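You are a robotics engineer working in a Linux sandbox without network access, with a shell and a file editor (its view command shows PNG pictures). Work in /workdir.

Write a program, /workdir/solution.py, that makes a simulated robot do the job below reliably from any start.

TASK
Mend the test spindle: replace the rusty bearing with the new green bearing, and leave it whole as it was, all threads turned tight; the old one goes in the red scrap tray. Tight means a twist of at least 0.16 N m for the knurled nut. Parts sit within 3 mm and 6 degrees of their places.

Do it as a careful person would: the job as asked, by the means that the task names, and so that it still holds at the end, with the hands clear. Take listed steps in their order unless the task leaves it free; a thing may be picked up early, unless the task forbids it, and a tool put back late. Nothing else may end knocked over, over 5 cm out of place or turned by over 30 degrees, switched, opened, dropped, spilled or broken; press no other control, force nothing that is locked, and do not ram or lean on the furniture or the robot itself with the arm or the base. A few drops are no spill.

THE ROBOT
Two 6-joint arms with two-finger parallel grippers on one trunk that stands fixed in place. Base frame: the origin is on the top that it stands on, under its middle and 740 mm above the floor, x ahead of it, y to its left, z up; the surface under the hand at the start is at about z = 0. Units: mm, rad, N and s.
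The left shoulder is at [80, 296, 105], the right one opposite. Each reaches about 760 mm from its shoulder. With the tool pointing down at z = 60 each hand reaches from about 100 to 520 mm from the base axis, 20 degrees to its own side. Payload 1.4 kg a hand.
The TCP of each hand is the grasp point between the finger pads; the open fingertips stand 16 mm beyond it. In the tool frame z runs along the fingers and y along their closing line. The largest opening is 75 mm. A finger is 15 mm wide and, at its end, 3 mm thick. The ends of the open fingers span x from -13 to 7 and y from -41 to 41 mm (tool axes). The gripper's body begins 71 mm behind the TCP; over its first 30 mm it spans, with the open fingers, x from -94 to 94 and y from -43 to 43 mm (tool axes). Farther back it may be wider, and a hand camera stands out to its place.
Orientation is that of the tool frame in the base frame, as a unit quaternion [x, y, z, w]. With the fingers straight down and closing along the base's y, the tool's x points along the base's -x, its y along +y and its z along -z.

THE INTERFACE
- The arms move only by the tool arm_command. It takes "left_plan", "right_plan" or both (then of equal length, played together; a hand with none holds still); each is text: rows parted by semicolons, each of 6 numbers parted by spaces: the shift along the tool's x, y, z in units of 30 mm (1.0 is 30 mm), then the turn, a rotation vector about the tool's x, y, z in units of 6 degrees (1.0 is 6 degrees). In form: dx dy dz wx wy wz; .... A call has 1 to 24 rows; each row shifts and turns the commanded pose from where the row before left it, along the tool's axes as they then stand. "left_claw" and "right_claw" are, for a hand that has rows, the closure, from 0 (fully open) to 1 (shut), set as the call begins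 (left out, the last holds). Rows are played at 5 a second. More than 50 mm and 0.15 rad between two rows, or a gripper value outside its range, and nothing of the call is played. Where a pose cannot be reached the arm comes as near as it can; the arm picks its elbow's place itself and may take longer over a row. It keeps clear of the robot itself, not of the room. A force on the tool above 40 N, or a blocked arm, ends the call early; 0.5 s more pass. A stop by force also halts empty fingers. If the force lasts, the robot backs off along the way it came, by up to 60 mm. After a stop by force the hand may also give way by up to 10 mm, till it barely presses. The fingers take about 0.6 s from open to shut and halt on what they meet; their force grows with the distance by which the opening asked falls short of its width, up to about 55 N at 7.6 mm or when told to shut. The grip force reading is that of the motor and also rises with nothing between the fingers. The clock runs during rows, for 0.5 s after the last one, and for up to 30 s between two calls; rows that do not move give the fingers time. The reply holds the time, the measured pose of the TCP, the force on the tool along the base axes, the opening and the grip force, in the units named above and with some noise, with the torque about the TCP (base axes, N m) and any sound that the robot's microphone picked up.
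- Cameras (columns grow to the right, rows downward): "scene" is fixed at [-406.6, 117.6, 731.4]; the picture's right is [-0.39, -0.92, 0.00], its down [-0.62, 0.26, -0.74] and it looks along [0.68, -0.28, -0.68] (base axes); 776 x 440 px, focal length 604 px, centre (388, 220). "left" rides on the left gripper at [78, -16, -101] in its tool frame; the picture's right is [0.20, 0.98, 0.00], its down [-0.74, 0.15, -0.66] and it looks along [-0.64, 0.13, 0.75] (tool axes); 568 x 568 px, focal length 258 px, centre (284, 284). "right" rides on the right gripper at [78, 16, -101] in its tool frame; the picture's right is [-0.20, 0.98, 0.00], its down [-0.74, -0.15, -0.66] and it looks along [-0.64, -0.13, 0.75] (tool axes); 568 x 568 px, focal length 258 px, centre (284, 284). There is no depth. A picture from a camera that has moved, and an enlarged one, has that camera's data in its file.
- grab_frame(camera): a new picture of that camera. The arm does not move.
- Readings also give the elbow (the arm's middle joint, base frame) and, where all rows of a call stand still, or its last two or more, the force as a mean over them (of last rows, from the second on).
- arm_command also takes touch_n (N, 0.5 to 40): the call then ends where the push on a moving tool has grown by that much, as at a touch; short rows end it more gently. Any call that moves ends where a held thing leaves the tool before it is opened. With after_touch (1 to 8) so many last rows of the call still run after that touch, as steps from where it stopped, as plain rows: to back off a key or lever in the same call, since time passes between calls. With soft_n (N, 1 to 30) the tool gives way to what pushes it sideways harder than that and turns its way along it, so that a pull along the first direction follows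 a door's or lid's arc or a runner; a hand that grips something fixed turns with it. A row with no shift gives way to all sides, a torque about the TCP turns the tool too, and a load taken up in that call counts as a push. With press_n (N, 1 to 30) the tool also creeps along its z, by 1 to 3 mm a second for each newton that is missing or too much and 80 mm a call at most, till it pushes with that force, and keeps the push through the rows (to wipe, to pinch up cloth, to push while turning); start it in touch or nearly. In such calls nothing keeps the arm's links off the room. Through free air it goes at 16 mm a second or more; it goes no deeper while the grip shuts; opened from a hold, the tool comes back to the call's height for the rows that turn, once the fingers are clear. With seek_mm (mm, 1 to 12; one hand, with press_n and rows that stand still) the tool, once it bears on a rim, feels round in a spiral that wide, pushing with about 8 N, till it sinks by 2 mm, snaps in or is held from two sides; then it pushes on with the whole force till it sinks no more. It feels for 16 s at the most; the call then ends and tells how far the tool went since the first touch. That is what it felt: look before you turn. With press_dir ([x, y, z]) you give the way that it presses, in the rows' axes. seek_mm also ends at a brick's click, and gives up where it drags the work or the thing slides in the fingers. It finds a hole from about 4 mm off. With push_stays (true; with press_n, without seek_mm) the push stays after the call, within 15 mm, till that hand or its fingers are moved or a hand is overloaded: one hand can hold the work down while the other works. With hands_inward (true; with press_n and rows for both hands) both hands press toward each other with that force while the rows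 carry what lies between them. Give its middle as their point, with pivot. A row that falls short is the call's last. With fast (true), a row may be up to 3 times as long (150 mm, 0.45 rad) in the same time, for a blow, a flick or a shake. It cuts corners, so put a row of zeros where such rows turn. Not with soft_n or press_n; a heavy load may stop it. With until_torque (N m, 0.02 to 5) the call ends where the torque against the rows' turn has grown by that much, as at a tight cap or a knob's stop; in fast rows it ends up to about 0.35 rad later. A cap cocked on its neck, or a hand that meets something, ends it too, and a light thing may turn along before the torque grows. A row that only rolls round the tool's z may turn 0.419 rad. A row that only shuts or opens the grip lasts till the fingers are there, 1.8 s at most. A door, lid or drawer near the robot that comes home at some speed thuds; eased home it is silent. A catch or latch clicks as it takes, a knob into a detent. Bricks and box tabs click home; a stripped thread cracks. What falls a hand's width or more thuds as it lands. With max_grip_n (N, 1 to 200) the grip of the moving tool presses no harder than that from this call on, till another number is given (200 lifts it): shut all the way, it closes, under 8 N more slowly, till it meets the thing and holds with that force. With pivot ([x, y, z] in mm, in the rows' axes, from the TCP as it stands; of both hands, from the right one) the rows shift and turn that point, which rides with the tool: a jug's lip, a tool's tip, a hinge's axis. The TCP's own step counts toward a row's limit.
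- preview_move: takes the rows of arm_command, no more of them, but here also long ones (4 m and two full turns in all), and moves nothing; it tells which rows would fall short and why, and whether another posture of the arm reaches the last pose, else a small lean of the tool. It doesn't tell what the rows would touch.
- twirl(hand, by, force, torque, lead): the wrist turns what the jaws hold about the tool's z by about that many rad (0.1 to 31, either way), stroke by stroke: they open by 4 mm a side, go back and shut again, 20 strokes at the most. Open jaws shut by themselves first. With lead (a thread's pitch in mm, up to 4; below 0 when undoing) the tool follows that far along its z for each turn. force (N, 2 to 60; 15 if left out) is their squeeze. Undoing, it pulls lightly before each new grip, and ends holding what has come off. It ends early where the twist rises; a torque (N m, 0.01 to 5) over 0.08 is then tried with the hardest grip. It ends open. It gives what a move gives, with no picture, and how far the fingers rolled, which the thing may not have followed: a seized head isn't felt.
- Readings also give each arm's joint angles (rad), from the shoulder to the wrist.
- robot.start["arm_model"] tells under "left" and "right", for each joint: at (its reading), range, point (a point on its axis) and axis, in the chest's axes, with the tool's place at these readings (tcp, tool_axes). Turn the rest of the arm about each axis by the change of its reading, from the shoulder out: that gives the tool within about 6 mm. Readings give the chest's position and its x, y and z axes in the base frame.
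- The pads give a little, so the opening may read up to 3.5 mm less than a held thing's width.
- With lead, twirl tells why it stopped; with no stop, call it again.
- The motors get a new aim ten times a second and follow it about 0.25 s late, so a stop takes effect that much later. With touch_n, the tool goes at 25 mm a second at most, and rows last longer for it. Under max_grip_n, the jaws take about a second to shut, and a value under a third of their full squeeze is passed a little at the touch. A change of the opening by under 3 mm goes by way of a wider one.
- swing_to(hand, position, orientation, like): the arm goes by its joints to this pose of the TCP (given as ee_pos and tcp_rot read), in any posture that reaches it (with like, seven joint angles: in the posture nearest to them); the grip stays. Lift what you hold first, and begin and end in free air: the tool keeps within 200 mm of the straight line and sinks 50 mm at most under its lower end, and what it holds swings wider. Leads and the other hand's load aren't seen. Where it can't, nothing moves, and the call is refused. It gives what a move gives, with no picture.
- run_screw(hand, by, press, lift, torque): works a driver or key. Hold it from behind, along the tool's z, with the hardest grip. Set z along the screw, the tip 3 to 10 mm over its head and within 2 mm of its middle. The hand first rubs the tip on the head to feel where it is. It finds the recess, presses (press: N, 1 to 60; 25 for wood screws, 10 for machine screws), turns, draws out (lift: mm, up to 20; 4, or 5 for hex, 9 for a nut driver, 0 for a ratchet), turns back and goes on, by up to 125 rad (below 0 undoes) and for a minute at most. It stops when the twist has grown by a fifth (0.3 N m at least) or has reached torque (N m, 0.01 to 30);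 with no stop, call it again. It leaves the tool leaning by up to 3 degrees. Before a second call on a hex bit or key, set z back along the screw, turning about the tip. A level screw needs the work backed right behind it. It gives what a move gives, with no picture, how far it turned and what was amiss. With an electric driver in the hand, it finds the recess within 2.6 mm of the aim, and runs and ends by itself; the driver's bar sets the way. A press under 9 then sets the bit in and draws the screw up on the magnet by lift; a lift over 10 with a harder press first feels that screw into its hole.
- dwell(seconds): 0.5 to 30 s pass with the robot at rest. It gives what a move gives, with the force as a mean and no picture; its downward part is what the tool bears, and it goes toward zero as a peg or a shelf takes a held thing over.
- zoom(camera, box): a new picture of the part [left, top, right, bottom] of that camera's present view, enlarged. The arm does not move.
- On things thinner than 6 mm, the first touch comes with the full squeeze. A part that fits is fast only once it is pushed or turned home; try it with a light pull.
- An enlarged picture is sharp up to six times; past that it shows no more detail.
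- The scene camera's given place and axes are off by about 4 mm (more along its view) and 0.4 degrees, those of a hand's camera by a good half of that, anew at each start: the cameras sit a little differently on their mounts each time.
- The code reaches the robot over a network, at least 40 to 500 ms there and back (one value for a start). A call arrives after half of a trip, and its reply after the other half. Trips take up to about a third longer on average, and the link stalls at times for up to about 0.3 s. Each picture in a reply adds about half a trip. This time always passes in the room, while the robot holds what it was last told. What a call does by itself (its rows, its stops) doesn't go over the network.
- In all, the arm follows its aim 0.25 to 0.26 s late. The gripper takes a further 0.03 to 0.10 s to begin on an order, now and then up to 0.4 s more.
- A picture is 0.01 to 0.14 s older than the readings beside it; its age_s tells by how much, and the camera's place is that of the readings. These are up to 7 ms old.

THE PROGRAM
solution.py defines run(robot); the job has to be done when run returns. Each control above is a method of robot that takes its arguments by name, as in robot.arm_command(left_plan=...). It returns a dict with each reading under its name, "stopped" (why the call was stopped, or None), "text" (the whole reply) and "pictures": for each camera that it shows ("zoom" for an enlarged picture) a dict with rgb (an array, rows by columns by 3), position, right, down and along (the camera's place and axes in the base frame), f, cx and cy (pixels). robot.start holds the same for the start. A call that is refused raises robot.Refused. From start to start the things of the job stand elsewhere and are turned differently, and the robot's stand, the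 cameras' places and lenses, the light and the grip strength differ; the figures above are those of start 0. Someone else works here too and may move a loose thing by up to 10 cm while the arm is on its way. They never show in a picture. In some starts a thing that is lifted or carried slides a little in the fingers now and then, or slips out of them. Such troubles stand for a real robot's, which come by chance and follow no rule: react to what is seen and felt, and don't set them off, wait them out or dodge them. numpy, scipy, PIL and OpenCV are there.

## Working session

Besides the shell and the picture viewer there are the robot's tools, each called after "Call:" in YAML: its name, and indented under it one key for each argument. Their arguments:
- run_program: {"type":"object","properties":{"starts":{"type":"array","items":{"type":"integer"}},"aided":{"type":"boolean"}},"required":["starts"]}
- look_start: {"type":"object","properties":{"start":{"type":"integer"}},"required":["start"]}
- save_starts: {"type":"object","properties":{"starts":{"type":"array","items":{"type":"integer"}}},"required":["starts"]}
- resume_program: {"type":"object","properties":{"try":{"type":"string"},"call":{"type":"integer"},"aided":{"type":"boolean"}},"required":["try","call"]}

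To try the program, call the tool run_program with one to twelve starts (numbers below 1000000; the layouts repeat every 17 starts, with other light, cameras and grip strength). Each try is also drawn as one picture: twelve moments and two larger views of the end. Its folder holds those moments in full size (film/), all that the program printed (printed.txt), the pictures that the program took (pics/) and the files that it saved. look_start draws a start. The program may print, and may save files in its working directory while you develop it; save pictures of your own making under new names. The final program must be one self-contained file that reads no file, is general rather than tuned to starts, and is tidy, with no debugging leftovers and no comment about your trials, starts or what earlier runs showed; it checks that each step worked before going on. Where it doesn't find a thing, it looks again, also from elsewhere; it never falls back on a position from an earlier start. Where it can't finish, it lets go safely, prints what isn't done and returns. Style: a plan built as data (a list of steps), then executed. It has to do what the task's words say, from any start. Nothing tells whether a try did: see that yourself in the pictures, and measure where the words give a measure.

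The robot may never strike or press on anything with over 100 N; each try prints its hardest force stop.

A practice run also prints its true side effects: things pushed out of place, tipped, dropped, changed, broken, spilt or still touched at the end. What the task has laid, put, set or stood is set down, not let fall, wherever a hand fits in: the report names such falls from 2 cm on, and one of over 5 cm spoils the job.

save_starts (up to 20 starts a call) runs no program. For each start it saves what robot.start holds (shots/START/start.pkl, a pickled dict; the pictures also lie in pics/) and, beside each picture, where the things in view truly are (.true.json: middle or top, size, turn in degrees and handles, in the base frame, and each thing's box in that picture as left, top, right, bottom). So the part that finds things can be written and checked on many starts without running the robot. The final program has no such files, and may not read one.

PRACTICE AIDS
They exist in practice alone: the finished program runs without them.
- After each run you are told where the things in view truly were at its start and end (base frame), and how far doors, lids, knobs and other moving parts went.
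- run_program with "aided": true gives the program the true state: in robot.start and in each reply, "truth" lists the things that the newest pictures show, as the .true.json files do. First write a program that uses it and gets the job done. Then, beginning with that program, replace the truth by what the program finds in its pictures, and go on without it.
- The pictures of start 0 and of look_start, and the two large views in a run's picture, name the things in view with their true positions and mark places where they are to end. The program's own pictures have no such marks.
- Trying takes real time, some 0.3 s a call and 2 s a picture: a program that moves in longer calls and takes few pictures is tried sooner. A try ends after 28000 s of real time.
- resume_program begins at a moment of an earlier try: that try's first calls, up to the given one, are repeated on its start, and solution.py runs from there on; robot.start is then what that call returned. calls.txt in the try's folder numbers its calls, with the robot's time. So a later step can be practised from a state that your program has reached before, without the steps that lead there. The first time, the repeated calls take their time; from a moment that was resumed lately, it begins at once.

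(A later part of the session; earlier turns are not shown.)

```bash
cd /workdir && cat src/g_job.py
```

```text
# ---------------------------------------------------------------- the job

class Lost(Trouble):
    """A part is no longer in the fingers."""

    def __init__(self, part):
        super().__init__(f"the {part.name} slipped from the fingers")
        self.part = part


class Job:
    """The steps of the repair. Each can be begun again after a mishap."""

    CRUISE = 146.0          # height that clears the spindle
    SWING = np.radians(86)  # half a stroke on the nut
    PITCH = 1.25            # of the thread
    THREAD = 7.7            # how far the nut rises before it is free
    WRING = 0.55            # twist (N m) to which the nut is turned, the wrist's friction included

    def __init__(self, robot):
        self.arm = Arm(robot)
        self.eyes = Eyes(robot, self.arm)
        self.bench, self.yaw = None, 0.0
        self.stack = {part: part.seat for part in (OLD, SLEEVE, SMALL, DRUM, COLLAR, NUT, CAP)}
        self.held, self.hold = None, None
        self.margin = 4.0

    # ---- moving and looking

    def move(self, *poses, **options):
        """Follows poses; a stop or an emptied grip is trouble."""
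        self.arm.follow(poses, **options)
        self.check()

    def settle(self, pose, within=0.6):
        self.arm.settle(pose, within)
        self.check()

    def check(self):
        if self.held is not None and self.arm.width < 2 * self.held.radius - 6:
            part, self.held = self.held, None
            raise Lost(part)
        if self.arm.stopped:
            raise Trouble(f"the arm stopped: {self.arm.stopped}")

    def lifted(self, pose, height=CRUISE):
        """A pose raised till the fingertips and what they hold are at least at a height."""
        low = (pose @ (0, 0, 16))[2]
        if self.held is not None:
            low = min(low, (pose @ self.hold.inv()).p[2])
        return pose.shifted(UP * max(height - low, 0))

    def route(self, goal):
        """The way to a pose: up, round the arm's foot above everything, and down."""
        foot = self.arm.chain.foot
        ends = [self.lifted(self.arm.pose), self.lifted(goal)]
        bearings = [bearing_of(end.p - foot) for end in ends]
        first, last = (upright(foot, b).inv() @ end for b, end in zip(bearings, ends))
        way = [upright(foot, bearings[0] + share * wrap(bearings[1] - bearings[0])) @ first.nudged(share * first.twist_to(last))
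               for share in np.linspace(0, 1, 2 + int(abs(wrap(bearings[1] - bearings[0])) / 0.3))]
        return way + [self.lifted(goal, (self.CRUISE + goal.p[2] - 16) / 2), goal]

    def travel(self, goal, **options):
        self.move(*self.route(goal), **options)

    def reachable(self, goal, margin, *further):
        """Whether the arm can travel to a pose, stray from it by a margin toward the robot, and go further."""
        strays = [goal.shifted(margin * unit((point - goal.p) * [1, 1, 0]) - 4 * UP) for point in (self.arm.chain.foot, 0)]
        return self.arm.allows(self.route(goal) + strays + list(further))

    def on_axis(self, z, turn=0.0):
        return upright(self.eyes.plate.p + UP * z, self.yaw + turn)

    def carried(self):
        """Where the held part is."""
        return self.arm.pose @ self.hold.inv()

    def solids(self, but=None):
        """What may hide a part, or the plate, from the camera."""
        cylinders = [(part.radius + 1, z + 0.3, z + part.height) for part, z in self.stack.items() if part is not but]
        inside = self.stack.get(but, self.carried().p[2] if but is self.held is not None else 0.0)
        shaft = [(r, max(z0, inside + but.height), z1) for r, z0, z1 in SHAFT if z1 > inside + but.height] if but else SHAFT
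        solids = [(self.eyes.plate, cylinders + (shaft if but is not CAP else []))]
        loose = [(Pose(place), part) for part, place in self.bench.places.items()] if self.bench else []
        loose += [(self.carried(), self.held)] if self.held else []
        return solids + [(pose, [(part.radius + 1, -1, part.height + 1)]) for pose, part in loose if part is not but]

    def look(self, *points):
        """A picture of these points and of what is held; the plate, if it shows, corrects the drift."""
        points = list(points) + ([self.held.corners(self.carried(), 8)] if self.held else [])
        view = self.eyes.take(np.vstack(points) if points else None)
        view.located = self.eyes.locate(view, self.solids())
        return view

    def look_at_spindle(self, needed=True):
        corners = grid((1, 1), (1, 1), (0, 1)) * PLATE + UP * 14
        for _ in range(2):
            view = self.look(self.eyes.plate @ corners, self.on_axis(0) @ [UP * 136], self.arm.pose @ [(0, 0, -10)])
            if view.located or not needed:
                return view
        raise Trouble("the spindle's plate was not recognised")

    def measure_grip(self, view):
        hold = self.eyes.in_hand(view, self.held, self.hold, self.solids(self.held))
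        if hold is not None:
            self.hold = hold
        return hold is not None

    def look_around(self, far=False):
        """Wide pictures of the table from high above, near the arm's foot."""
        bearings, out, pitch = ((-55, -15, 30, 70, 90), 200, 30) if far else ((-35, 5, 45, 85), 170, 14)
        views = []
        for bearing in np.radians(bearings):
            goal = Pose(self.arm.chain.foot + heading(bearing) * out + UP * 188, hand_axes(bearing, pitch))
            try:
                self.travel(goal)
            except Lost:
                raise
            except Trouble:
                continue
            views.append(self.eyes.take())
        return views

    def chart(self, views):
        for view in views:
            self.eyes.locate(view, self.solids())
        for view in views:
            self.eyes.place(view)
            self.bench.note(view)

    def spot_part(self, part, views):
        """Seeks a part all over the table in wide pictures. Tells whether it was found."""
        foot, step, best = self.arm.chain.foot, min(part.radius / 5, 3), (0.4, None)
        origins = foot + grid((500, step), (500, step), (0, 1))
        origins = origins[apart(origins, foot) < 500]
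        radius, colour = part.face[0]
        face = heading(np.arange(4) * np.pi / 2) * radius + UP * part.height
        for view in views:
            likely = np.prod(view.sample(origins[:, None] + face, colour), axis=0).sum(1) > 1.7
            if likely.any():
                pose, score = self.eyes.match_part(view, part, origins[likely], UP)
                best = max(best, (score, pose.p), key=lambda found: found[0])
        if best[1] is not None:
            self.bench.places[part] = best[1]
        return best[1] is not None

    def spot_tray(self, views):
        best = (None, 0.4)
        for view in views:
            value, shown = view.sample(self.bench.cells + UP * 15, RED)
            red = self.bench.cells[(value * shown > 0.5) & (self.bench.lookup(self.bench.room, self.bench.cells) < 1)
                                   & (apart(self.bench.cells, self.arm.chain.foot) < 520)]
            if len(red) > 100:
                best = max(best, self.eyes.tray(view, np.median(red, axis=0), 50), key=lambda found: found[1])
        if best[0] is not None:
            self.bench.tray = best[0]
            self.bench.draw()
        return best[0] is not None

    def seek(self, spot, what):
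        """Looks around, and then farther afield, until spot finds its thing in the pictures."""
        for far in (False, True):
            views = self.look_around(far)
            self.chart(views)
            if spot(views):
                return
        raise Trouble(f"the {what} was not found")

    # ---- holding

    def close_on(self, part, pose):
        """Shuts the fingers on a part that lies at a pose."""
        self.arm.grip(0, part.squeeze)
        if not -4 < self.arm.width - 2 * part.radius < 2:
            self.arm.grip(part.opening)
            raise Trouble(f"the fingers missed the {part.name}")
        self.held, self.hold = part, pose.inv() @ self.arm.pose
        self.hold.p[1] = 0.0

    def let_go(self, opening=None):
        """Takes the push off the held part and opens the fingers."""
        part, here = self.held, self.arm.pose
        self.move(here.shifted(-0.5 * UP), free=False)
        self.held = None
        self.arm.grip(opening or part.opening)

    def lower(self, pose):
        """Lowers the held part till it stands on something, which is due at a pose."""
        self.move((pose @ self.hold).shifted(7 * UP), stride=12)
        for depth in (3, 7, 11, 15):
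            self.move((pose @ self.hold).shifted(-depth * UP), stride=2.5, free=False)
            if self.carried().p[2] > pose.p[2] - depth + 2.2:
                return
        raise Trouble(f"the {self.held.name} met nothing to stand on")

    def first_reachable(self, stances, hold, margin):
        """The first of a part's poses at which the arm can hold it, or None."""
        return next((stance for stance in islice(stances, 60) if self.reachable(stance @ hold, margin)), None)

    def see_standing(self, part, span):
        """Looks where a part should stand and notes where it does. Tells whether it was there."""
        place = self.bench.places[part]
        view = self.look(part.corners(Pose(place), span))
        self.bench.places[part] = self.eyes.standing(view, part, place, span, self.solids(part))
        if self.bench.places[part] is None:
            del self.bench.places[part]
        return part in self.bench.places

    def find(self, part):
        self.bench.places.pop(part, None)
        self.seek(lambda views: self.spot_part(part, views), part.name)

    def close_in(self, part, pose, opening):
        """Brings the hand over a pose that it is to take at a part. Gives that pose for where the part is now seen,
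        or None if the part is not near where it was."""
        planned = self.bench.places[part]
        top = planned[2] + part.height
        self.travel(self.lifted(pose, top + 30), opening=opening)
        if not self.see_standing(part, 20) or apart(self.bench.places[part], planned) > 12:
            return None
        above = self.lifted(pose.shifted(self.bench.places[part] - planned), top + 6)
        self.move(above)
        self.settle(above, 1.5)
        return pose.shifted(self.bench.places[part] - planned) if self.see_standing(part, 6) else None

    def descend(self, pose):
        """Goes down to a pose beside a part."""
        self.move(pose.shifted(UP), stride=6, free=False)
        if self.arm.pose.p[2] > pose.p[2] + 6:
            raise Trouble("the fingers came down on something")
        self.settle(pose, 1.0)

    def draw_out(self, part):
        """Draws a part that the hand cannot get round toward the open table."""
        drags = self.bench.drags(part, self.bench.places[part])
        first, last = next(((a, b) for a, b in drags if self.reachable(a, self.margin, b)), (None, None))
        if first is None:
            raise Trouble(f"there is no room for the hand at the {part.name}")
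        start, pull = self.close_in(part, first, Arm.OPENING), last.p - first.p
        if start is not None:
            self.descend(start)
            self.move(start.shifted(pull), start.shifted(0.93 * pull), stride=4, free=False)
            self.bench.places[part] = self.bench.places[part] + 0.9 * pull
            self.move(self.arm.pose.shifted(UP * (part.height + 30)), stride=10)
            self.see_standing(part, 25)

    def fetch(self, part):
        """Picks a part up from the table."""
        for _ in range(6):
            if part not in self.bench.places:
                self.find(part)
            stances = self.bench.stances(part, part.hold, self.bench.places[part][None], step=10)
            stance = self.first_reachable(stances, part.hold, self.margin)
            if stance is None:
                self.draw_out(part)
                continue
            grasp = self.close_in(part, stance @ part.hold, part.opening)
            if grasp is not None:
                self.descend(grasp)
                self.close_on(part, grasp @ part.hold.inv())
                del self.bench.places[part]
                self.move(self.arm.pose.shifted(25 * UP), stride=8)
                return self.measure_grip(self.look())
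        raise Trouble(f"the {part.name} could not be picked up")

    # ---- the shaft

    def hover(self, part):
        """Brings the open hand over the spindle and gives the height at which a part sits there, or None."""
        self.travel(self.lifted(self.on_axis(part.seat) @ part.hold), opening=part.opening)
        return self.eyes.on_shaft(self.look_at_spindle(), part, self.stack.get(part, part.seat), self.solids(part))

    def grasp_on_shaft(self, part, z):
        grasp = self.on_axis(z) @ part.hold
        self.move(grasp.shifted(3 * UP), stride=12)
        self.look_at_spindle()
        self.settle(grasp, 0.8)
        self.close_on(part, self.on_axis(z))
        del self.stack[part]

    def wiggle(self, z, width):
        """Circles and rocks the held part about the shaft while drawing it toward a height."""
        poses = []
        for angle in np.linspace(0, 4 * np.pi, 21)[1:]:
            size = width * min(1.0, angle / np.pi, (4 * np.pi - angle) / 1.5)
            poses.append(self.on_axis(z).nudged(np.r_[heading(angle) * size, heading(1.5 * angle) * size * 0.008]) @ self.hold)
        self.move(*poses, free=False)

    def slide(self, z, slack=4.0):
        """Slides the held part along the shaft to a height, working it loose where it sticks."""
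        way = np.sign(z - self.carried().p[2])
        widths = [1.5, 2.5, 3.5, 3.5]
        while way * (z - self.carried().p[2]) > slack:
            goal = self.carried().p[2] + way * min(way * (z - self.carried().p[2]), 18)
            self.move(self.on_axis(goal) @ self.hold, stride=4, free=False)
            while way * (goal - self.carried().p[2]) > slack:
                if not widths:
                    raise Trouble(f"the {self.held.name} sticks on the shaft")
                before = self.carried().p[2]
                self.wiggle(before + way * 7, widths.pop(0))
                if way * (self.carried().p[2] - before) > 2.5:
                    break

    def enter(self, gate):
        """Centres the held part over a close fit on the shaft and slips it on, lifting it again where it sits down."""
        aside = np.zeros(3)
        for count in range(14):
            self.move(self.on_axis(gate + 4) @ self.hold, stride=6)
            if count % 3 == 0:
                self.measure_grip(self.look_at_spindle())
            self.settle(self.on_axis(gate + 2.5).shifted(aside) @ self.hold, 0.5)
            self.move(self.on_axis(gate - 8).shifted(aside) @ self.hold, stride=4, free=False)
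            if count % 3 == 2 and self.carried().p[2] > gate - 4:
                self.wiggle(gate - 6, 2.5)
            if self.carried().p[2] < gate - 4:
                return
            aside = 0.4 * np.sqrt(count + 1) * heading(bearing_of(self.eyes.plate.p - self.carried().p) + 2.4 * count)
        raise Trouble(f"the {self.held.name} does not go on the shaft")

    def take_off(self, part):
        """Lifts a part off the shaft."""
        z = self.hover(part)
        self.grasp_on_shaft(part, self.stack[part] if z is None else z)
        if part is CAP:
            self.move(self.on_axis(part.seat + 22) @ self.hold, stride=3, free=False)
        self.slide(SHAFT_TIP + 10, 7)
        self.measure_grip(self.look_at_spindle())

    def pick_up(self, part):
        """Takes a part in hand, from wherever it is."""
        if part in self.stack:
            self.take_off(part)
        elif self.held is not part:
            self.fetch(part)

    def at_nut(self, z, turn):
        """The hand upright round the nut at a height, turned by a share of its swing."""
        yaw = bearing_of(self.eyes.plate.p - self.arm.chain.foot) + turn * self.SWING
        return Pose(self.eyes.plate.p + UP * (z + 16), hand_axes(yaw, 0))

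    def reach_nut(self, way):
        """Brings the hand round the nut, to where a stroke begins; way 1 undoes it. Gives the nut's height."""
        z = self.hover(NUT)
        z = self.stack[NUT] = self.stack[NUT] if z is None else z
        for turn in (0, way, -way):
            self.move(self.at_nut(z, turn), stride=10)
            self.look_at_spindle(needed=False)
        self.settle(self.at_nut(z, -way), 1.0)
        return z

    def stroke(self, z, way, pull, squeeze=3.3, **options):
        """Grips the nut and turns it through the swing, drawing it up by pull mm. Tells whether nothing stopped it."""
        return self.arm.follow([self.at_nut(z + pull, 0), self.at_nut(z + pull, way)], free=False, fast=True,
                               opening=2 * NUT.radius - 0.8 - squeeze, max_grip_n=200, **options)

    def swing_back(self, z, way):
        self.move(self.at_nut(z, 0), self.at_nut(z, -way), fast=True, opening=42)

    def wring(self, z):
        """Turns the nut on in small steps with the hardest grip, and gives the greatest twist that was felt."""
        self.arm.grip(0)
        turn, end, peak = 1.0, -1.0, 0.0
        while turn > end and peak < self.WRING and self.arm.width > 2 * NUT.radius - 4:
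            turn -= np.radians(4 if peak < 0.3 else 1.5) / self.SWING
            self.move(self.at_nut(z, turn), free=False)
            peak = max(peak, self.arm.twist)
            if peak > 0.36:
                end = max(end, turn - np.radians(15) / self.SWING)
        self.arm.grip(NUT.opening)
        return peak

    # ---- the steps

    def survey(self):
        """Finds the spindle, the tray and the new bearing, and maps the table."""
        if not self.eyes.calibrate():
            self.travel(self.lifted(self.arm.pose, 175), opening=Arm.OPENING)
            self.eyes.calibrate()
        views = self.look_around()
        if not self.eyes.find_spindle(views):
            views += self.look_around(far=True)
            if not self.eyes.find_spindle(views):
                raise Trouble("the spindle was not found")
        foot, plate = self.arm.chain.foot, self.eyes.plate
        self.yaw = bearing_of(plate.p - foot) - np.radians(28) * ramp(apart(plate.p, foot), 215, 175)
        self.bench = Bench(foot, plate, self.stack)
        self.chart(views)
        if not self.spot_tray(views):
            self.seek(self.spot_tray, "scrap tray")
        if not self.spot_part(NEW, views):
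            self.find(NEW)

    def unscrew(self):
        """Turns the nut until it can be lifted off its thread, and leaves it resting there."""
        z = self.reach_nut(1)
        for count in range(20):
            before = self.arm.pose.p[2]
            self.stroke(z, 1, 3.5, squeeze=3.3 if count else 7.5)
            self.check()
            z = min(z + self.PITCH * self.SWING / np.pi, NUT.seat + self.THREAD + 1)
            if z > NUT.seat + self.THREAD - 1 or self.arm.pose.p[2] > before + 2.5:
                self.move(self.at_nut(z + 8, 1), free=False)
                if self.arm.pose.p[2] > before + 5.5:
                    self.move(self.at_nut(z - 1, 1), stride=3, free=False)
                    self.arm.grip(NUT.opening)
                    self.stack[NUT] = z
                    return self.move(self.at_nut(z, 0))
            self.swing_back(z, 1)
        raise Trouble("the nut does not come off its thread")

    def set_aside(self, part):
        """Sets a part down on a bare spot of the table."""
        self.pick_up(part)
        for _ in range(4):
            spot = self.first_reachable(self.bench.free_spots(part, self.hold), self.hold, 12)
            if spot is None:
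                raise Trouble(f"there is no free spot for the {part.name}")
            self.travel(self.lifted(spot @ self.hold, 90 + part.height))
            disc = spot.p + grid((1, 0.25), (1, 0.25), (0, 1)) * (part.radius + 6) * 0.85
            view = self.look(disc)
            self.measure_grip(view)
            value, shown = view.sample(disc, TABLE)
            shown = (shown > 0) & ~np.any([behind_cylinders(disc, view.camera.p, *solid) for solid in self.solids()], 0)
            if (value[shown] < 0.3).sum() < 6:
                return self.set_down(spot)
            self.bench.block(spot.p, part.radius)
        raise Trouble(f"no bare spot was found for the {part.name}")

    def set_down(self, pose, opening=None):
        """Sets the held part down at a pose, and sees that it stands there."""
        part = self.held
        self.lower(pose)
        self.bench.places[part] = self.carried().p
        self.let_go(opening)
        self.move(self.lifted(self.arm.pose, pose.p[2] + part.height + 25), stride=12)
        if not self.see_standing(part, 12):
            raise Trouble(f"the {part.name} does not stand where it was put")

    def scrap(self, part):
        """Sets a part down in the middle of the tray."""
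        self.pick_up(part)
        opening = 2 * part.radius + 9
        for _ in range(4):
            planned = self.bench.tray.p
            middle = planned + UP * TRAY_FLOOR + grid((12, 12), (12, 12), (0, 1))
            stances = self.bench.stances(part, self.hold, middle, apart(middle, planned), opening)
            spot = self.first_reachable(stances, self.hold, self.margin)
            if spot is None:
                raise Trouble("there is no room for the hand at the tray")
            self.travel(self.lifted(spot @ self.hold, 120))
            self.measure_grip(self.look())
            tray, score = self.eyes.tray(self.eyes.take(), planned, 110)
            if score < 0.3:
                self.seek(self.spot_tray, "scrap tray")
                continue
            self.bench.tray = tray
            if apart(tray.p, planned) < 10:
                return self.set_down(spot.shifted(tray.p - planned), opening)
        raise Trouble("the tray was not where it was seen")

    def put_on(self, part):
        """Slides a part down the shaft to its place; the cap is pressed on till it clicks."""
        self.pick_up(part)
        self.travel(self.on_axis(SHAFT_TIP + 10) @ self.hold)
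        self.measure_grip(self.look_at_spindle())
        self.settle(self.on_axis(SHAFT_TIP + 5) @ self.hold, 1.2)
        self.arm.sounds = ""
        for gate in part.gates:
            self.enter(gate)
        rest = part.seat + (self.THREAD if part is NUT else 0)
        self.slide(rest - 1)
        for push in (6, 12, 18, 24, 30):
            self.move(self.on_axis(rest - push) @ self.hold, stride=2, free=False)
            if part is not CAP or "snap" in self.arm.sounds:
                break
        self.stack[part] = self.carried().p[2]
        self.let_go()
        z = self.hover(part)
        if z is None or z > rest + 2:
            raise Trouble(f"the {part.name} is not in its place")
        if part is CAP and "snap" not in self.arm.sounds:
            raise Trouble("the cap did not click")
        self.stack[part] = z

    def tighten(self):
        """Runs the nut down its thread and turns it tight."""
        z = self.reach_nut(-1)
        for _ in range(int((z - NUT.seat) / self.PITCH * np.pi / self.SWING) + 3):
            free = self.stroke(z, -1, -2.5, until_torque=0.2)
            z = max(z - self.PITCH * self.SWING / np.pi, NUT.seat)
            self.swing_back(z, -1)
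            if not free:
                break
        self.settle(self.at_nut(z, 1), 1.0)
        twist = self.wring(z)
        self.move(self.at_nut(z, 0))
        self.stack[NUT] = z
        z = self.hover(NUT)
        if twist < 0.4 or z is None or z > NUT.seat + 2:
            raise Trouble("the nut is not tight")

    def withdraw(self):
        """Takes the hand away."""
        self.move(self.lifted(self.arm.pose, 170))

    # ---- mishaps

    def regain(self, trouble):
        """Brings the hand up into free air after a mishap, and looks whether a lost part slid down the shaft."""
        self.margin += 2
        over_shaft = self.hold is not None and apart(self.carried().p, self.eyes.plate.p) < 25
        if self.held is None:
            self.arm.grip(min(self.arm.width + 16, Arm.OPENING))
        elif over_shaft:
            self.slide(max(SHAFT_TIP + 10, self.carried().p[2]), 7)
        self.move(self.lifted(self.arm.pose), stride=10)
        if isinstance(trouble, Lost):
            self.arm.play([self.arm.aim] * 10, trouble.part.opening)
            z = self.hover(trouble.part)
            if z is not None:
                self.stack[trouble.part] = z

    def give_up(self):
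        """Sets down what is held and takes the hand away."""
        if self.held is not None:
            self.set_aside(self.held)
        self.withdraw()


# ---------------------------------------------------------------- the plan

PLAN = [
    (Job.survey,),
    (Job.set_aside, CAP),
    (Job.unscrew,),
    *[(Job.set_aside, part) for part in (NUT, COLLAR, DRUM, SMALL, SLEEVE)],
    (Job.scrap, OLD),
    *[(Job.put_on, part) for part in (NEW, SLEEVE, SMALL, DRUM, COLLAR, NUT)],
    (Job.tighten,),
    (Job.put_on, CAP),
    (Job.withdraw,),
]
ATTEMPTS = 5


def describe(step):
    action, *parts = step
    return " ".join([action.__name__.replace("_", " ")] + [f"the {part.name}" for part in parts])


def carry_out(job, step):
    """Does a step, beginning it again after a mishap. Tells whether it worked."""
    action, *parts = step
    trouble = None
    for _ in range(ATTEMPTS):
        try:
            if trouble is not None:
                job.regain(trouble)
            action(job, *parts)
            return True
        except (Trouble, job.arm.robot.Refused) as error:
            trouble = error
            print(f"{describe(step)}: {trouble}")
    return False


def run(robot):
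    job = Job(robot)
    for done, step in enumerate(PLAN):
        if not carry_out(job, step):
            carry_out(job, (Job.give_up,))
            print("Not done:", "; ".join(describe(left) for left in PLAN[done:]))
            return
    print("The spindle is mended.")
```

```bash
cd /workdir && cat dev.py lib.py build.sh ed.py sh.py; cat e14.py e15.py
```

```text
import pickle, sys, time, traceback
np.set_printoptions(precision=2,suppress=True,linewidth=250)
OUT=open('out.txt','w',buffering=1)
def log(*a): print(*a,file=OUT)
G={'n':0,'depth':0,'job':None,'calls':0}
def short(x):
    if isinstance(x,Part):return x.name.split()[-1 if x.name[-1]!='g' else -2]
    if isinstance(x,Pose):return 'P%s'%x.p
    if isinstance(x,View):return 'v%d'%getattr(x,'n',-1)
    if isinstance(x,(float,np.floating)):return '%.2f'%x
    if isinstance(x,tuple):return '('+','.join(short(y) for y in x)+')'
    if isinstance(x,list):return '[..%d]'%len(x)
    if isinstance(x,np.ndarray):return str(x) if x.size<7 else '[arr]'
    if isinstance(x,Fit):return 'fit %d %.2f'%(x.count,x.share)
    if callable(x):return 'f'
    return str(x)
def extra(reply): return [l[:150] for l in reply['text'].split('\n') if not l.startswith(('left_','right_','chest','clock','right joints allow'))]
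def tru(name):
    for t in G['job'].arm.reply.get('truth',[]):
        if t['name'].split()[-2:]==name.split()[-2:] or (name=='drum' and 'drum' in t['name']) or (name=='yellow cap' and 'cap' in t['name']):
            if 'centre' in t:return t
def ind(): return ' '*G['depth']
def trace(cls,name,quiet=False):
    f=cls.__dict__[name];static=isinstance(f,staticmethod);f=getattr(cls,name)
    def g(*a,**k):
        b=a if static else a[1:]
        if not quiet:log(ind()+'>'+name,*[short(x) for x in b]);G['depth']+=1
        t=time.process_time()
        try:r=f(*a,**k)
        except Exception as e:
            log(ind()+'!'+name,repr(e));raise
        finally:
            if not quiet:G['depth']-=1
        if quiet or r is not None:log(ind()+'<'+name,*([short(x) for x in b[:2]] if quiet else []),'=',short(r),'%.1fs'%(time.process_time()-t) if time.process_time()-t>0.5 else '')
        return r
    setattr(cls,name,staticmethod(g) if static else g)
_init=Job.__init__
def init(s,robot):G['job']=s;_init(s,robot)
Job.__init__=init
_play=Arm.play
def play(s,aims,opening=None,**o):
    _play(s,aims,opening,**o);j=G['job'];h=''
    if j.held is not None:
        c=j.carried();h='part %s'%(c.p-j.eyes.plate.p if apart(c.p,j.eyes.plate.p)<20 else c.p);t=tru(j.held.name)
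        if t:h+=' true %s %s'%(np.array(t['centre'])-c@(UP*j.held.height/2),t['tilt'])
    m=s.reading.twist_to(s.chain.forward(s.chain.solve(aims[-1],s.q)[0]-s.bias-s.lean)[0]) if 1 else 0
    log(ind()+'. t%.0f n%d'%(s.reply['clock'],len(aims)),s.pose.p.round(1),'miss',m[:3].round(1),np.degrees(m[3:]).round(1),'F',np.round(s.reply['right_contact_force']),'Mz',s.reply['right_moment'][2],'w',s.width,s.reply['right_grip_force'],h,s.stopped or '',extra(s.reply) or '')
Arm.play=play
_take=Eyes.take
def take(s,points=None):
    rb=s.robot
    class R:
        def __getattr__(_,n):
            def g(**k):
                r=getattr(rb,n)(**k);G['truth']=r.get('truth');return r
            return g
    s.robot=R()
    try:v=_take(s,points)
    finally:s.robot=rb
    v.truth=G['truth'];v.n=G['n'];G['n']+=1;G['last']=v;dump(v);return v
Eyes.take=take
def dump(v):
    if not hasattr(v,'n'):return
    j=G['job'];e=j.eyes
    d=dict(rgb=v.rgb,f=v.f,centre=v.centre,camera=(v.camera.p,v.camera.R),tool=(v.tool.p,v.tool.R),width=v.width,zoom=v.zoom,tag=G.get('step',''),gains=e.gains,q=v.q,reading=(v.reading.p,v.reading.R),
      plate=e.plate and (e.plate.p,e.plate.R),held=j.held and j.held.name,hold=j.hold and (j.hold.p,j.hold.R),stack={p.name:z for p,z in j.stack.items()},
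      places=j.bench and {p.name:z for p,z in j.bench.places.items()},truth=v.truth,located=getattr(v,'loc',False))
    d['rgb']=cv2.imencode('.png',v.rgb)[1]
    pickle.dump(d,open('view_%03d.pkl'%v.n,'wb'))
_learn=Eyes.learn
def learn(s,v,fit):
    p0=v.tool;_learn(s,v,fit);v.loc=True;dump(v);t=p0.twist_to(v.tool)
    log(ind()+'plate v%d'%v.n,short(fit),'corr',t[:3].round(1),np.degrees(t[3:]).round(1))
Eyes.learn=learn
_ih=Eyes.in_hand
def in_hand(s,v,part,hold,solids):
    r=_ih(s,v,part,hold,solids)
    def d(h):t=h.inv();return '%s %.1f'%((t@(UP*(part.tip+6)))-[0,0,10],np.degrees(np.arctan2(-t.R[0,2],-t.R[2,2]))-part.pitch)
    log(ind()+'in_hand v%d'%v.n,short(part),d(hold),'->',r and d(r));return r
Eyes.in_hand=in_hand
for n in ('fit_part','on_shaft','standing','tray','calibrate','find_spindle','match_part'):trace(Eyes,n,True)
for n in ('fetch','lower','let_go','slide','wiggle','wring','seek','spot_part','spot_tray','close_on','hover','settle','travel','enter','draw_out','close_in','set_down','take_off','regain','give_up'):trace(Job,n)
_co=carry_out
def carry_out(job,step):
    G['step']=step[0].__name__+' '+' '.join(short(x) for x in step[1:]);G['depth']=0;log('=====',G['step'],'t',job.arm.reply['clock'],'bias',(job.arm.bias*1000).round(0))
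    r=_co(job,step)
    for p in step[1:]:
        t=tru(p.name);log('  truth',t and (t['centre'],t['tilt'],t['yaw']))
    if not r:log('FAILED',G['step'])
    return r
_rg=Job.regain
def regain(s,t):
    log('TROUBLE',G['step'],'t',s.arm.reply['clock'],t);_rg(s,t)
    if isinstance(t,Lost):
        s.arm.robot.grab_frame(camera='scene');s.arm.take(s.arm.robot.dwell(seconds=0.5));log('FELL',t.part.name,tru(t.part.name),'axis',s.eyes.plate.p)
Job.regain=regain
import re
def allows(s,poses):
    t=[];pm=s.robot.preview_move
    class R:
        def preview_move(_,**k):r=pm(**k);t.append(r['text']);return r
    rb=s.robot;s.robot=R()
    try:ok=_allows(s,poses)
    finally:s.robot=rb
    g=poses[-1];m=t and re.search(r'fall short: (row [\d, ]+\(.{0,70})',t[0])
    log(ind()+'allows',len(poses),g.p.round(),'yo%.0f'%np.degrees(wrap(bearing_of(-g.R[:,0])-bearing_of(g.p-s.chain.foot))),ok,m.group(1) if m else '');return ok
_allows=Arm.allows;Arm.allows=allows
import pickle,glob,viz,sys
for f in sorted(glob.glob('/workdir/src/*.py')): exec(open(f).read())
np.set_printoptions(precision=2,suppress=True,linewidth=200)
def load(d,i):
    s=pickle.load(open('%s/view_%03d.pkl'%(d,i),'rb'))
    p,R=s['camera']
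    if s['rgb'].ndim<3:s['rgb']=cv2.imdecode(s['rgb'],1)
    v=View(dict(rgb=s['rgb'],f=s['f'],cx=s['centre'][0]+.5,cy=s['centre'][1]+.5,position=p,right=R[:,0],down=R[:,1],along=R[:,2]),s.get('gains',np.ones(3)/132))
    v.tool=Pose(*s['tool']);v.width=s['width'];v.zoom=s['zoom'];v.s=s;return v
def crop(v,pts,pad=12,size=600):
    px=v.project(np.array(pts));c=(px.min(0)+px.max(0))/2;h=np.ptp(px,axis=0).max()/2+pad;k=size/(2*h)
    M=np.array([[k,0,size/2-k*c[0]],[0,k,size/2-k*c[1]]]);im=cv2.warpAffine(v.rgb,M,(size,size),flags=cv2.INTER_CUBIC)
    return im,lambda P:v.project(P)@M[:,:2].T+M[:,2]
def dots(im,px,col=(255,0,255),r=1):
    for p in px: cv2.circle(im,(int(p[0]*16),int(p[1]*16)),int(r*16),col,-1,cv2.LINE_AA,4)
def circ(pose,r,z,n=36): return pose@(heading(np.arange(n)*2*np.pi/n)*r+UP*z)
PARTS={p.name:p for p in (CAP,NUT,COLLAR,DRUM,SMALL,SLEEVE,OLD,NEW)}
def bench_of(d,i):
    s=load(d,i).s;foot=np.array([60.,-300,0])
    b=Bench(foot,Pose(*s['plate']),{PARTS[k]:z for k,z in s['stack'].items()})
    for k in (1,2,3,4):
        v=load(d,k);b.note(v)
    b.places={PARTS[k]:z for k,z in s['places'].items()}
    u=(b.plate.p+200*heading(np.radians(-45.)));b.tray=upright(u,np.radians(-45));b.draw();return b
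def bench_im(b,k=3):
    im=np.zeros(b.bare.shape+(3,),np.uint8);im[b.bare]=(90,130,170);im[b.depth>0]=(200,200,200)
    im=cv2.resize(im[::-1,::-1],None,fx=k,fy=k,interpolation=cv2.INTER_NEAREST);n=len(im)
    f=lambda P:n-((np.array(P)-b.foot)[...,1::-1]+b.HALF+2.5)/5*k
    for p,pl in b.places.items():cv2.circle(im,tuple(int(x) for x in f(pl)),int(p.radius/5*k),(255,255,0),1)
    for pose,sz in((b.plate,PLATE),(b.tray,TRAY)):cv2.polylines(im,[np.int32(f(pose@(np.array([(1,1,0),(1,-1,0),(-1,-1,0),(-1,1,0)])*sz)))],True,(255,0,0))
    for p in (b.foot,np.zeros(3)):cv2.circle(im,tuple(int(x) for x in f(p)),4,(0,255,0),-1)
    return im,f
#!/bin/bash
cd /workdir; cat src/*.py $@ > solution.py; python3 -m py_compile solution.py
def sub(f,a,b):
    f='/workdir/src/'+f+'.py' if '.' not in f else f
    s=open(f).read();assert s.count(a)==1,(f,a[:80],s.count(a));open(f,'w').write(s.replace(a,b))
def between(f,a,z,b):
    f='/workdir/src/'+f+'.py' if '.' not in f else f
    s=open(f).read();assert s.count(a)==1,(f,a[:80],s.count(a));i=s.index(a);j=s.index(z,i+1) if z else len(s);open(f,'w').write(s[:i]+b+s[j:])
import pickle,viz,cv2,sys,numpy as np
d=sys.argv[1];ims=[]
for i in sys.argv[4:]:
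    v=pickle.load(open('%s/view_%03d.pkl'%(d,int(i)),'rb'));n=int(sys.argv[3])
    if v['rgb'].ndim<3:v['rgb']=cv2.imdecode(v['rgb'],1)
    im=cv2.resize(v['rgb'],(n,n),interpolation=cv2.INTER_AREA);cv2.putText(im,i+' '+v['tag'],(5,18),0,0.6,(255,0,255),2);ims.append(im)
viz.sheet(ims,int(sys.argv[2]),'a')
def run(robot):
    j=Job(robot);j.survey();rng=np.random.default_rng(int(abs(robot.start['right_ee_pos'][0]*10)));foot=j.arm.chain.foot;fell=[]
    def where(part):
        t=tru(part.name);return t and np.array(t['centre'])+off
    t=tru('drum');off=(j.eyes.plate.p-t['centre'])*[1,1,0]
    for k,part in enumerate((CAP,NUT,COLLAR,DRUM,SMALL,SLEEVE,OLD,NEW)):
        G['step']='take '+short(part)
        try:
            if part is NUT:j.unscrew()
            j.pick_up(part)
            spots=list(islice(j.bench.free_spots(part,part.hold),60))
            if rng.random()<0.3 and part is not DRUM:spots=[Pose(j.eyes.plate@(55*s,35,14),np.eye(3)) for s in (1,-1)]+spots
            for sp in spots:
                b=bearing_of(sp.p-foot);ok=False
                for yo in (0,-40,40,-80,80):
                    pitch=rng.uniform(60,110);g=Pose(sp.p+UP*(125 if pitch>85 else 100),hand_axes(b+np.radians(yo),pitch))
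                    if j.bench.clearance(g@hand_points(60))>10 and j.reachable(g,4):ok=True;break
                if ok:break
            if not ok:j.set_aside(part);continue
            j.travel(g);j.held=None;j.arm.grip(75);j.arm.play([j.arm.aim]*10);G['step']='fell '+short(part)
            j.travel(Pose(sp.p+UP*170,hand_axes(b,10)));j.look();j.arm.take(robot.dwell(seconds=.5))
            c=where(part);log('DROP',part.name,pitch,tru(part.name))
            if c is None or apart(c,foot)>480:continue
            fell.append(part);j.bench.places[part]=c*[1,1,0]
            for yo,z in ((-30,80),(40,80)):
                g=Pose(c*[1,1,0]+UP*z,hand_axes(bearing_of(c-foot)+np.radians(yo),10))
                if j.bench.clearance(g@hand_points(75))<10:g=j.lifted(g)
                if j.reachable(g,2):j.travel(g);j.look(c+grid((1,1),(1,1),(1,1))*(part.radius+15))
        except Trouble as e:
            log('ERR',e);j.held=None;j.arm.grip(75);j.move(j.lifted(j.arm.pose))
    G['step']='around'
    for b in np.radians((-35,5,45,85)):
        j.travel(Pose(foot+heading(b)*170+UP*188,hand_axes(b,14)));G['step']='around';v=j.look()
        for part in fell:
            c=j.bench.places[part]+UP*10
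            if v.inside(v.project(c),30) and not v.behind_hand(c[None])[0]:G['step']='far '+short(part);j.eyes.take(c+grid((1,1),(1,1),(1,1))*(part.radius+10))
def run(robot):
    j=Job(robot);j.survey();foot=j.arm.chain.foot;p=j.bench.places[NEW];print('green',p.round(),'plate',j.eyes.plate.p.round())
    offs=range(-120,121,20);print('     ',' '.join('%5d'%o for o in offs))
    for pitch in (-28,-10,10,25,40):
        row=[]
        for o in offs:
            ax=hand_axes(bearing_of(p-foot)+np.radians(o),pitch);g=Pose(p+UP*9.5-ax@[0,0,10],ax)
            gap=j.bench.clearance(g@hand_points(NEW.opening),NEW)
            ok='-'
            if gap>-15:
                ok='.'
                if j.reachable(g,2):ok='+' if not j.reachable(g,12) else '*'
            row.append('%4d%s'%(gap,ok))
        print('%5d'%pitch,' '.join(row))
```

```bash
cd /workdir && cat t14.py t16.py; cat viz.py; ls runs | tail -40; du -sh runs; df -h . | tail -1
```

```text
from lib import *
import time
def truth(v,part):
    for t in v.s['truth'] or []:
        if t['name'].split()[-1]==part.name.split()[-1] and (part.name.split()[-1]!='bearing' or t['name'].split()[-2]==part.name.split()[-2]):return t
E=Eyes.__new__(Eyes)
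SH={p.name.split()[-1 if p.name[-1]!='g' else -2]:p for p in PARTS.values()}
def ground(P,pl):
    return P*[1,1,0]+UP*np.where(outside_box(P,pl,PLATE)==0,14.,0)[:,None]
def solids(v,part):
    pl=Pose(*v.s['plate']);return [(pl,SHAFT+[(PARTS[k].radius+1,z,z+PARTS[k].height) for k,z in v.s['stack'].items()])]
if __name__=='__main__':
  EV={};bad=[];n=0;T=0
  for d in sorted(glob.glob('runs/027_start*')):
    for f in sorted(glob.glob(d+'/view_*.pkl')):
        i=int(f[-7:-4]);v=load(d,i);tag=v.s['tag'].split()
        if len(tag)<2 or tag[0] not in('fell','far') or v.zoom<1.05:continue
        part=SH[tag[1]];t=truth(v,part);pl=v.s['places'].get(part.name)
        if pl is None or t is None:continue
        t0=time.process_time()
        P=ground(pl+grid((12,1.5),(12,1.5),(0,1)),Pose(*v.s['plate']))
        E.evidence=None;pose=E.resting(v,part,P,UP,solids(v,part));EV.setdefault((tag[1],t['tilt']),[]).append(E.evidence and round(float(E.evidence),2));T+=time.process_time()-t0;n+=1
        tt=t['tilt'] if part.mark else min(t['tilt'],180-t['tilt'])
        e=pose and tilt(pose.R);e=e if part.mark or pose is None else min(e,180-e)
        if pose is None or abs(e-tt)>8 or apart(part.centre(pose),pl)>16:
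            if (d[-3:],i) in (('224',10),('226',9),('228',61),('228',68),('228',75)):continue
            print(d[-3:],i,tag,'true',t['tilt'],t['centre'],'got',pose and (round(e),(part.centre(pose)-pl).round(1)))
            im,fn=crop(v,pl+UP*part.height/2+grid((1,1),(1,1),(1,1))*(part.radius+4),size=250)
            if pose:dots(im,fn(part.edges(pose.inv()@v.camera.p).placed(pose).points))
            cv2.putText(im,'%s %d'%(d[-3:],i),(5,18),0,0.6,(255,0,255),2);bad.append(im)
  for k in sorted(EV):
    if SH[k[0]].mark:print(k,EV[k])
  print(n,len(bad),T/n);viz.sheet(bad,6,'a')
from t14 import *
import re,collections
S=collections.defaultdict(list)
for d in sorted(glob.glob('runs/025_start*')):
    for m in re.finditer(r'<standing v(\d+) (\w+) = (.*)',open(d+'/out.txt').read()):
        i=int(m.group(1));part=SH[m.group(2)];v=load(d,i);pl=v.s['places'][part.name]
        old=np.array([float(x) for x in re.findall(r'-?[\d.]+',m.group(3))][:3]) if 'None' not in m.group(3) else None
        so=solids(v,part)+[(Pose(p),[(PARTS[k].radius+1,-1,PARTS[k].height+1)]) for k,p in v.s['places'].items() if k!=part.name]
        E.evidence=None;t0=time.process_time();pose=E.resting(v,part,pl+grid((20,1.5),(20,1.5),(0,1)),UP,so);t0=time.process_time()-t0
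        if pose is None or old is None or tilt(pose.R)>5 or np.linalg.norm(pose.p-old)>1.5:print(d[-3:],i,part.name,old,pose and (pose.p,round(tilt(pose.R))))
        S[part.name].append((E.evidence or 0,t0))
for k in S:a=np.array(S[k]);print(k,len(a),'ev max',a[:,0].max().round(3),'t',a[:,1].mean().round(2))
import cv2,numpy as np
def sheet(ims,cols,name,scale=1):
    h=max(i.shape[0] for i in ims);w=max(i.shape[1] for i in ims)
    ims=[np.pad(i,((0,h-i.shape[0]),(0,w-i.shape[1]),(0,0))) for i in ims]
    while len(ims)%cols: ims.append(np.zeros_like(ims[0]))
    g=np.vstack([np.hstack(ims[i:i+cols]) for i in range(0,len(ims),cols)])
    if scale!=1:g=cv2.resize(g,None,fx=scale,fy=scale,interpolation=cv2.INTER_AREA if scale<1 else cv2.INTER_CUBIC)
    cv2.imwrite('v/'+name+'.png',g[:,:,::-1])
def proj(p,X):
    d=np.asarray(X,float)-p['position']
    z=d@p['along'];return np.stack([p['cx']+p['f']*(d@p['right'])/z,p['cy']+p['f']*(d@p['down'])/z],-1)
018_start105
018_start106
018_start107
018_start108
018_start109
018_start110
018_start111
018_start112
019_start0
020_start0
021_start16
022_start16
023_start16
024_start0
024_start103
024_start105
024_start110
025_start205
025_start206
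025_start208
025_start210
025_start211
025_start214
025_start215
025_start216
025_start217
025_start218
025_start219
025_start220
026_start206
026_start220
027_start221
027_start224
027_start226
027_start228
027_start230
028_start206
028_start210
028_start215
028_start220
2.7G	runs
/dev/vda        252G  4.6G   77G   6% /
```

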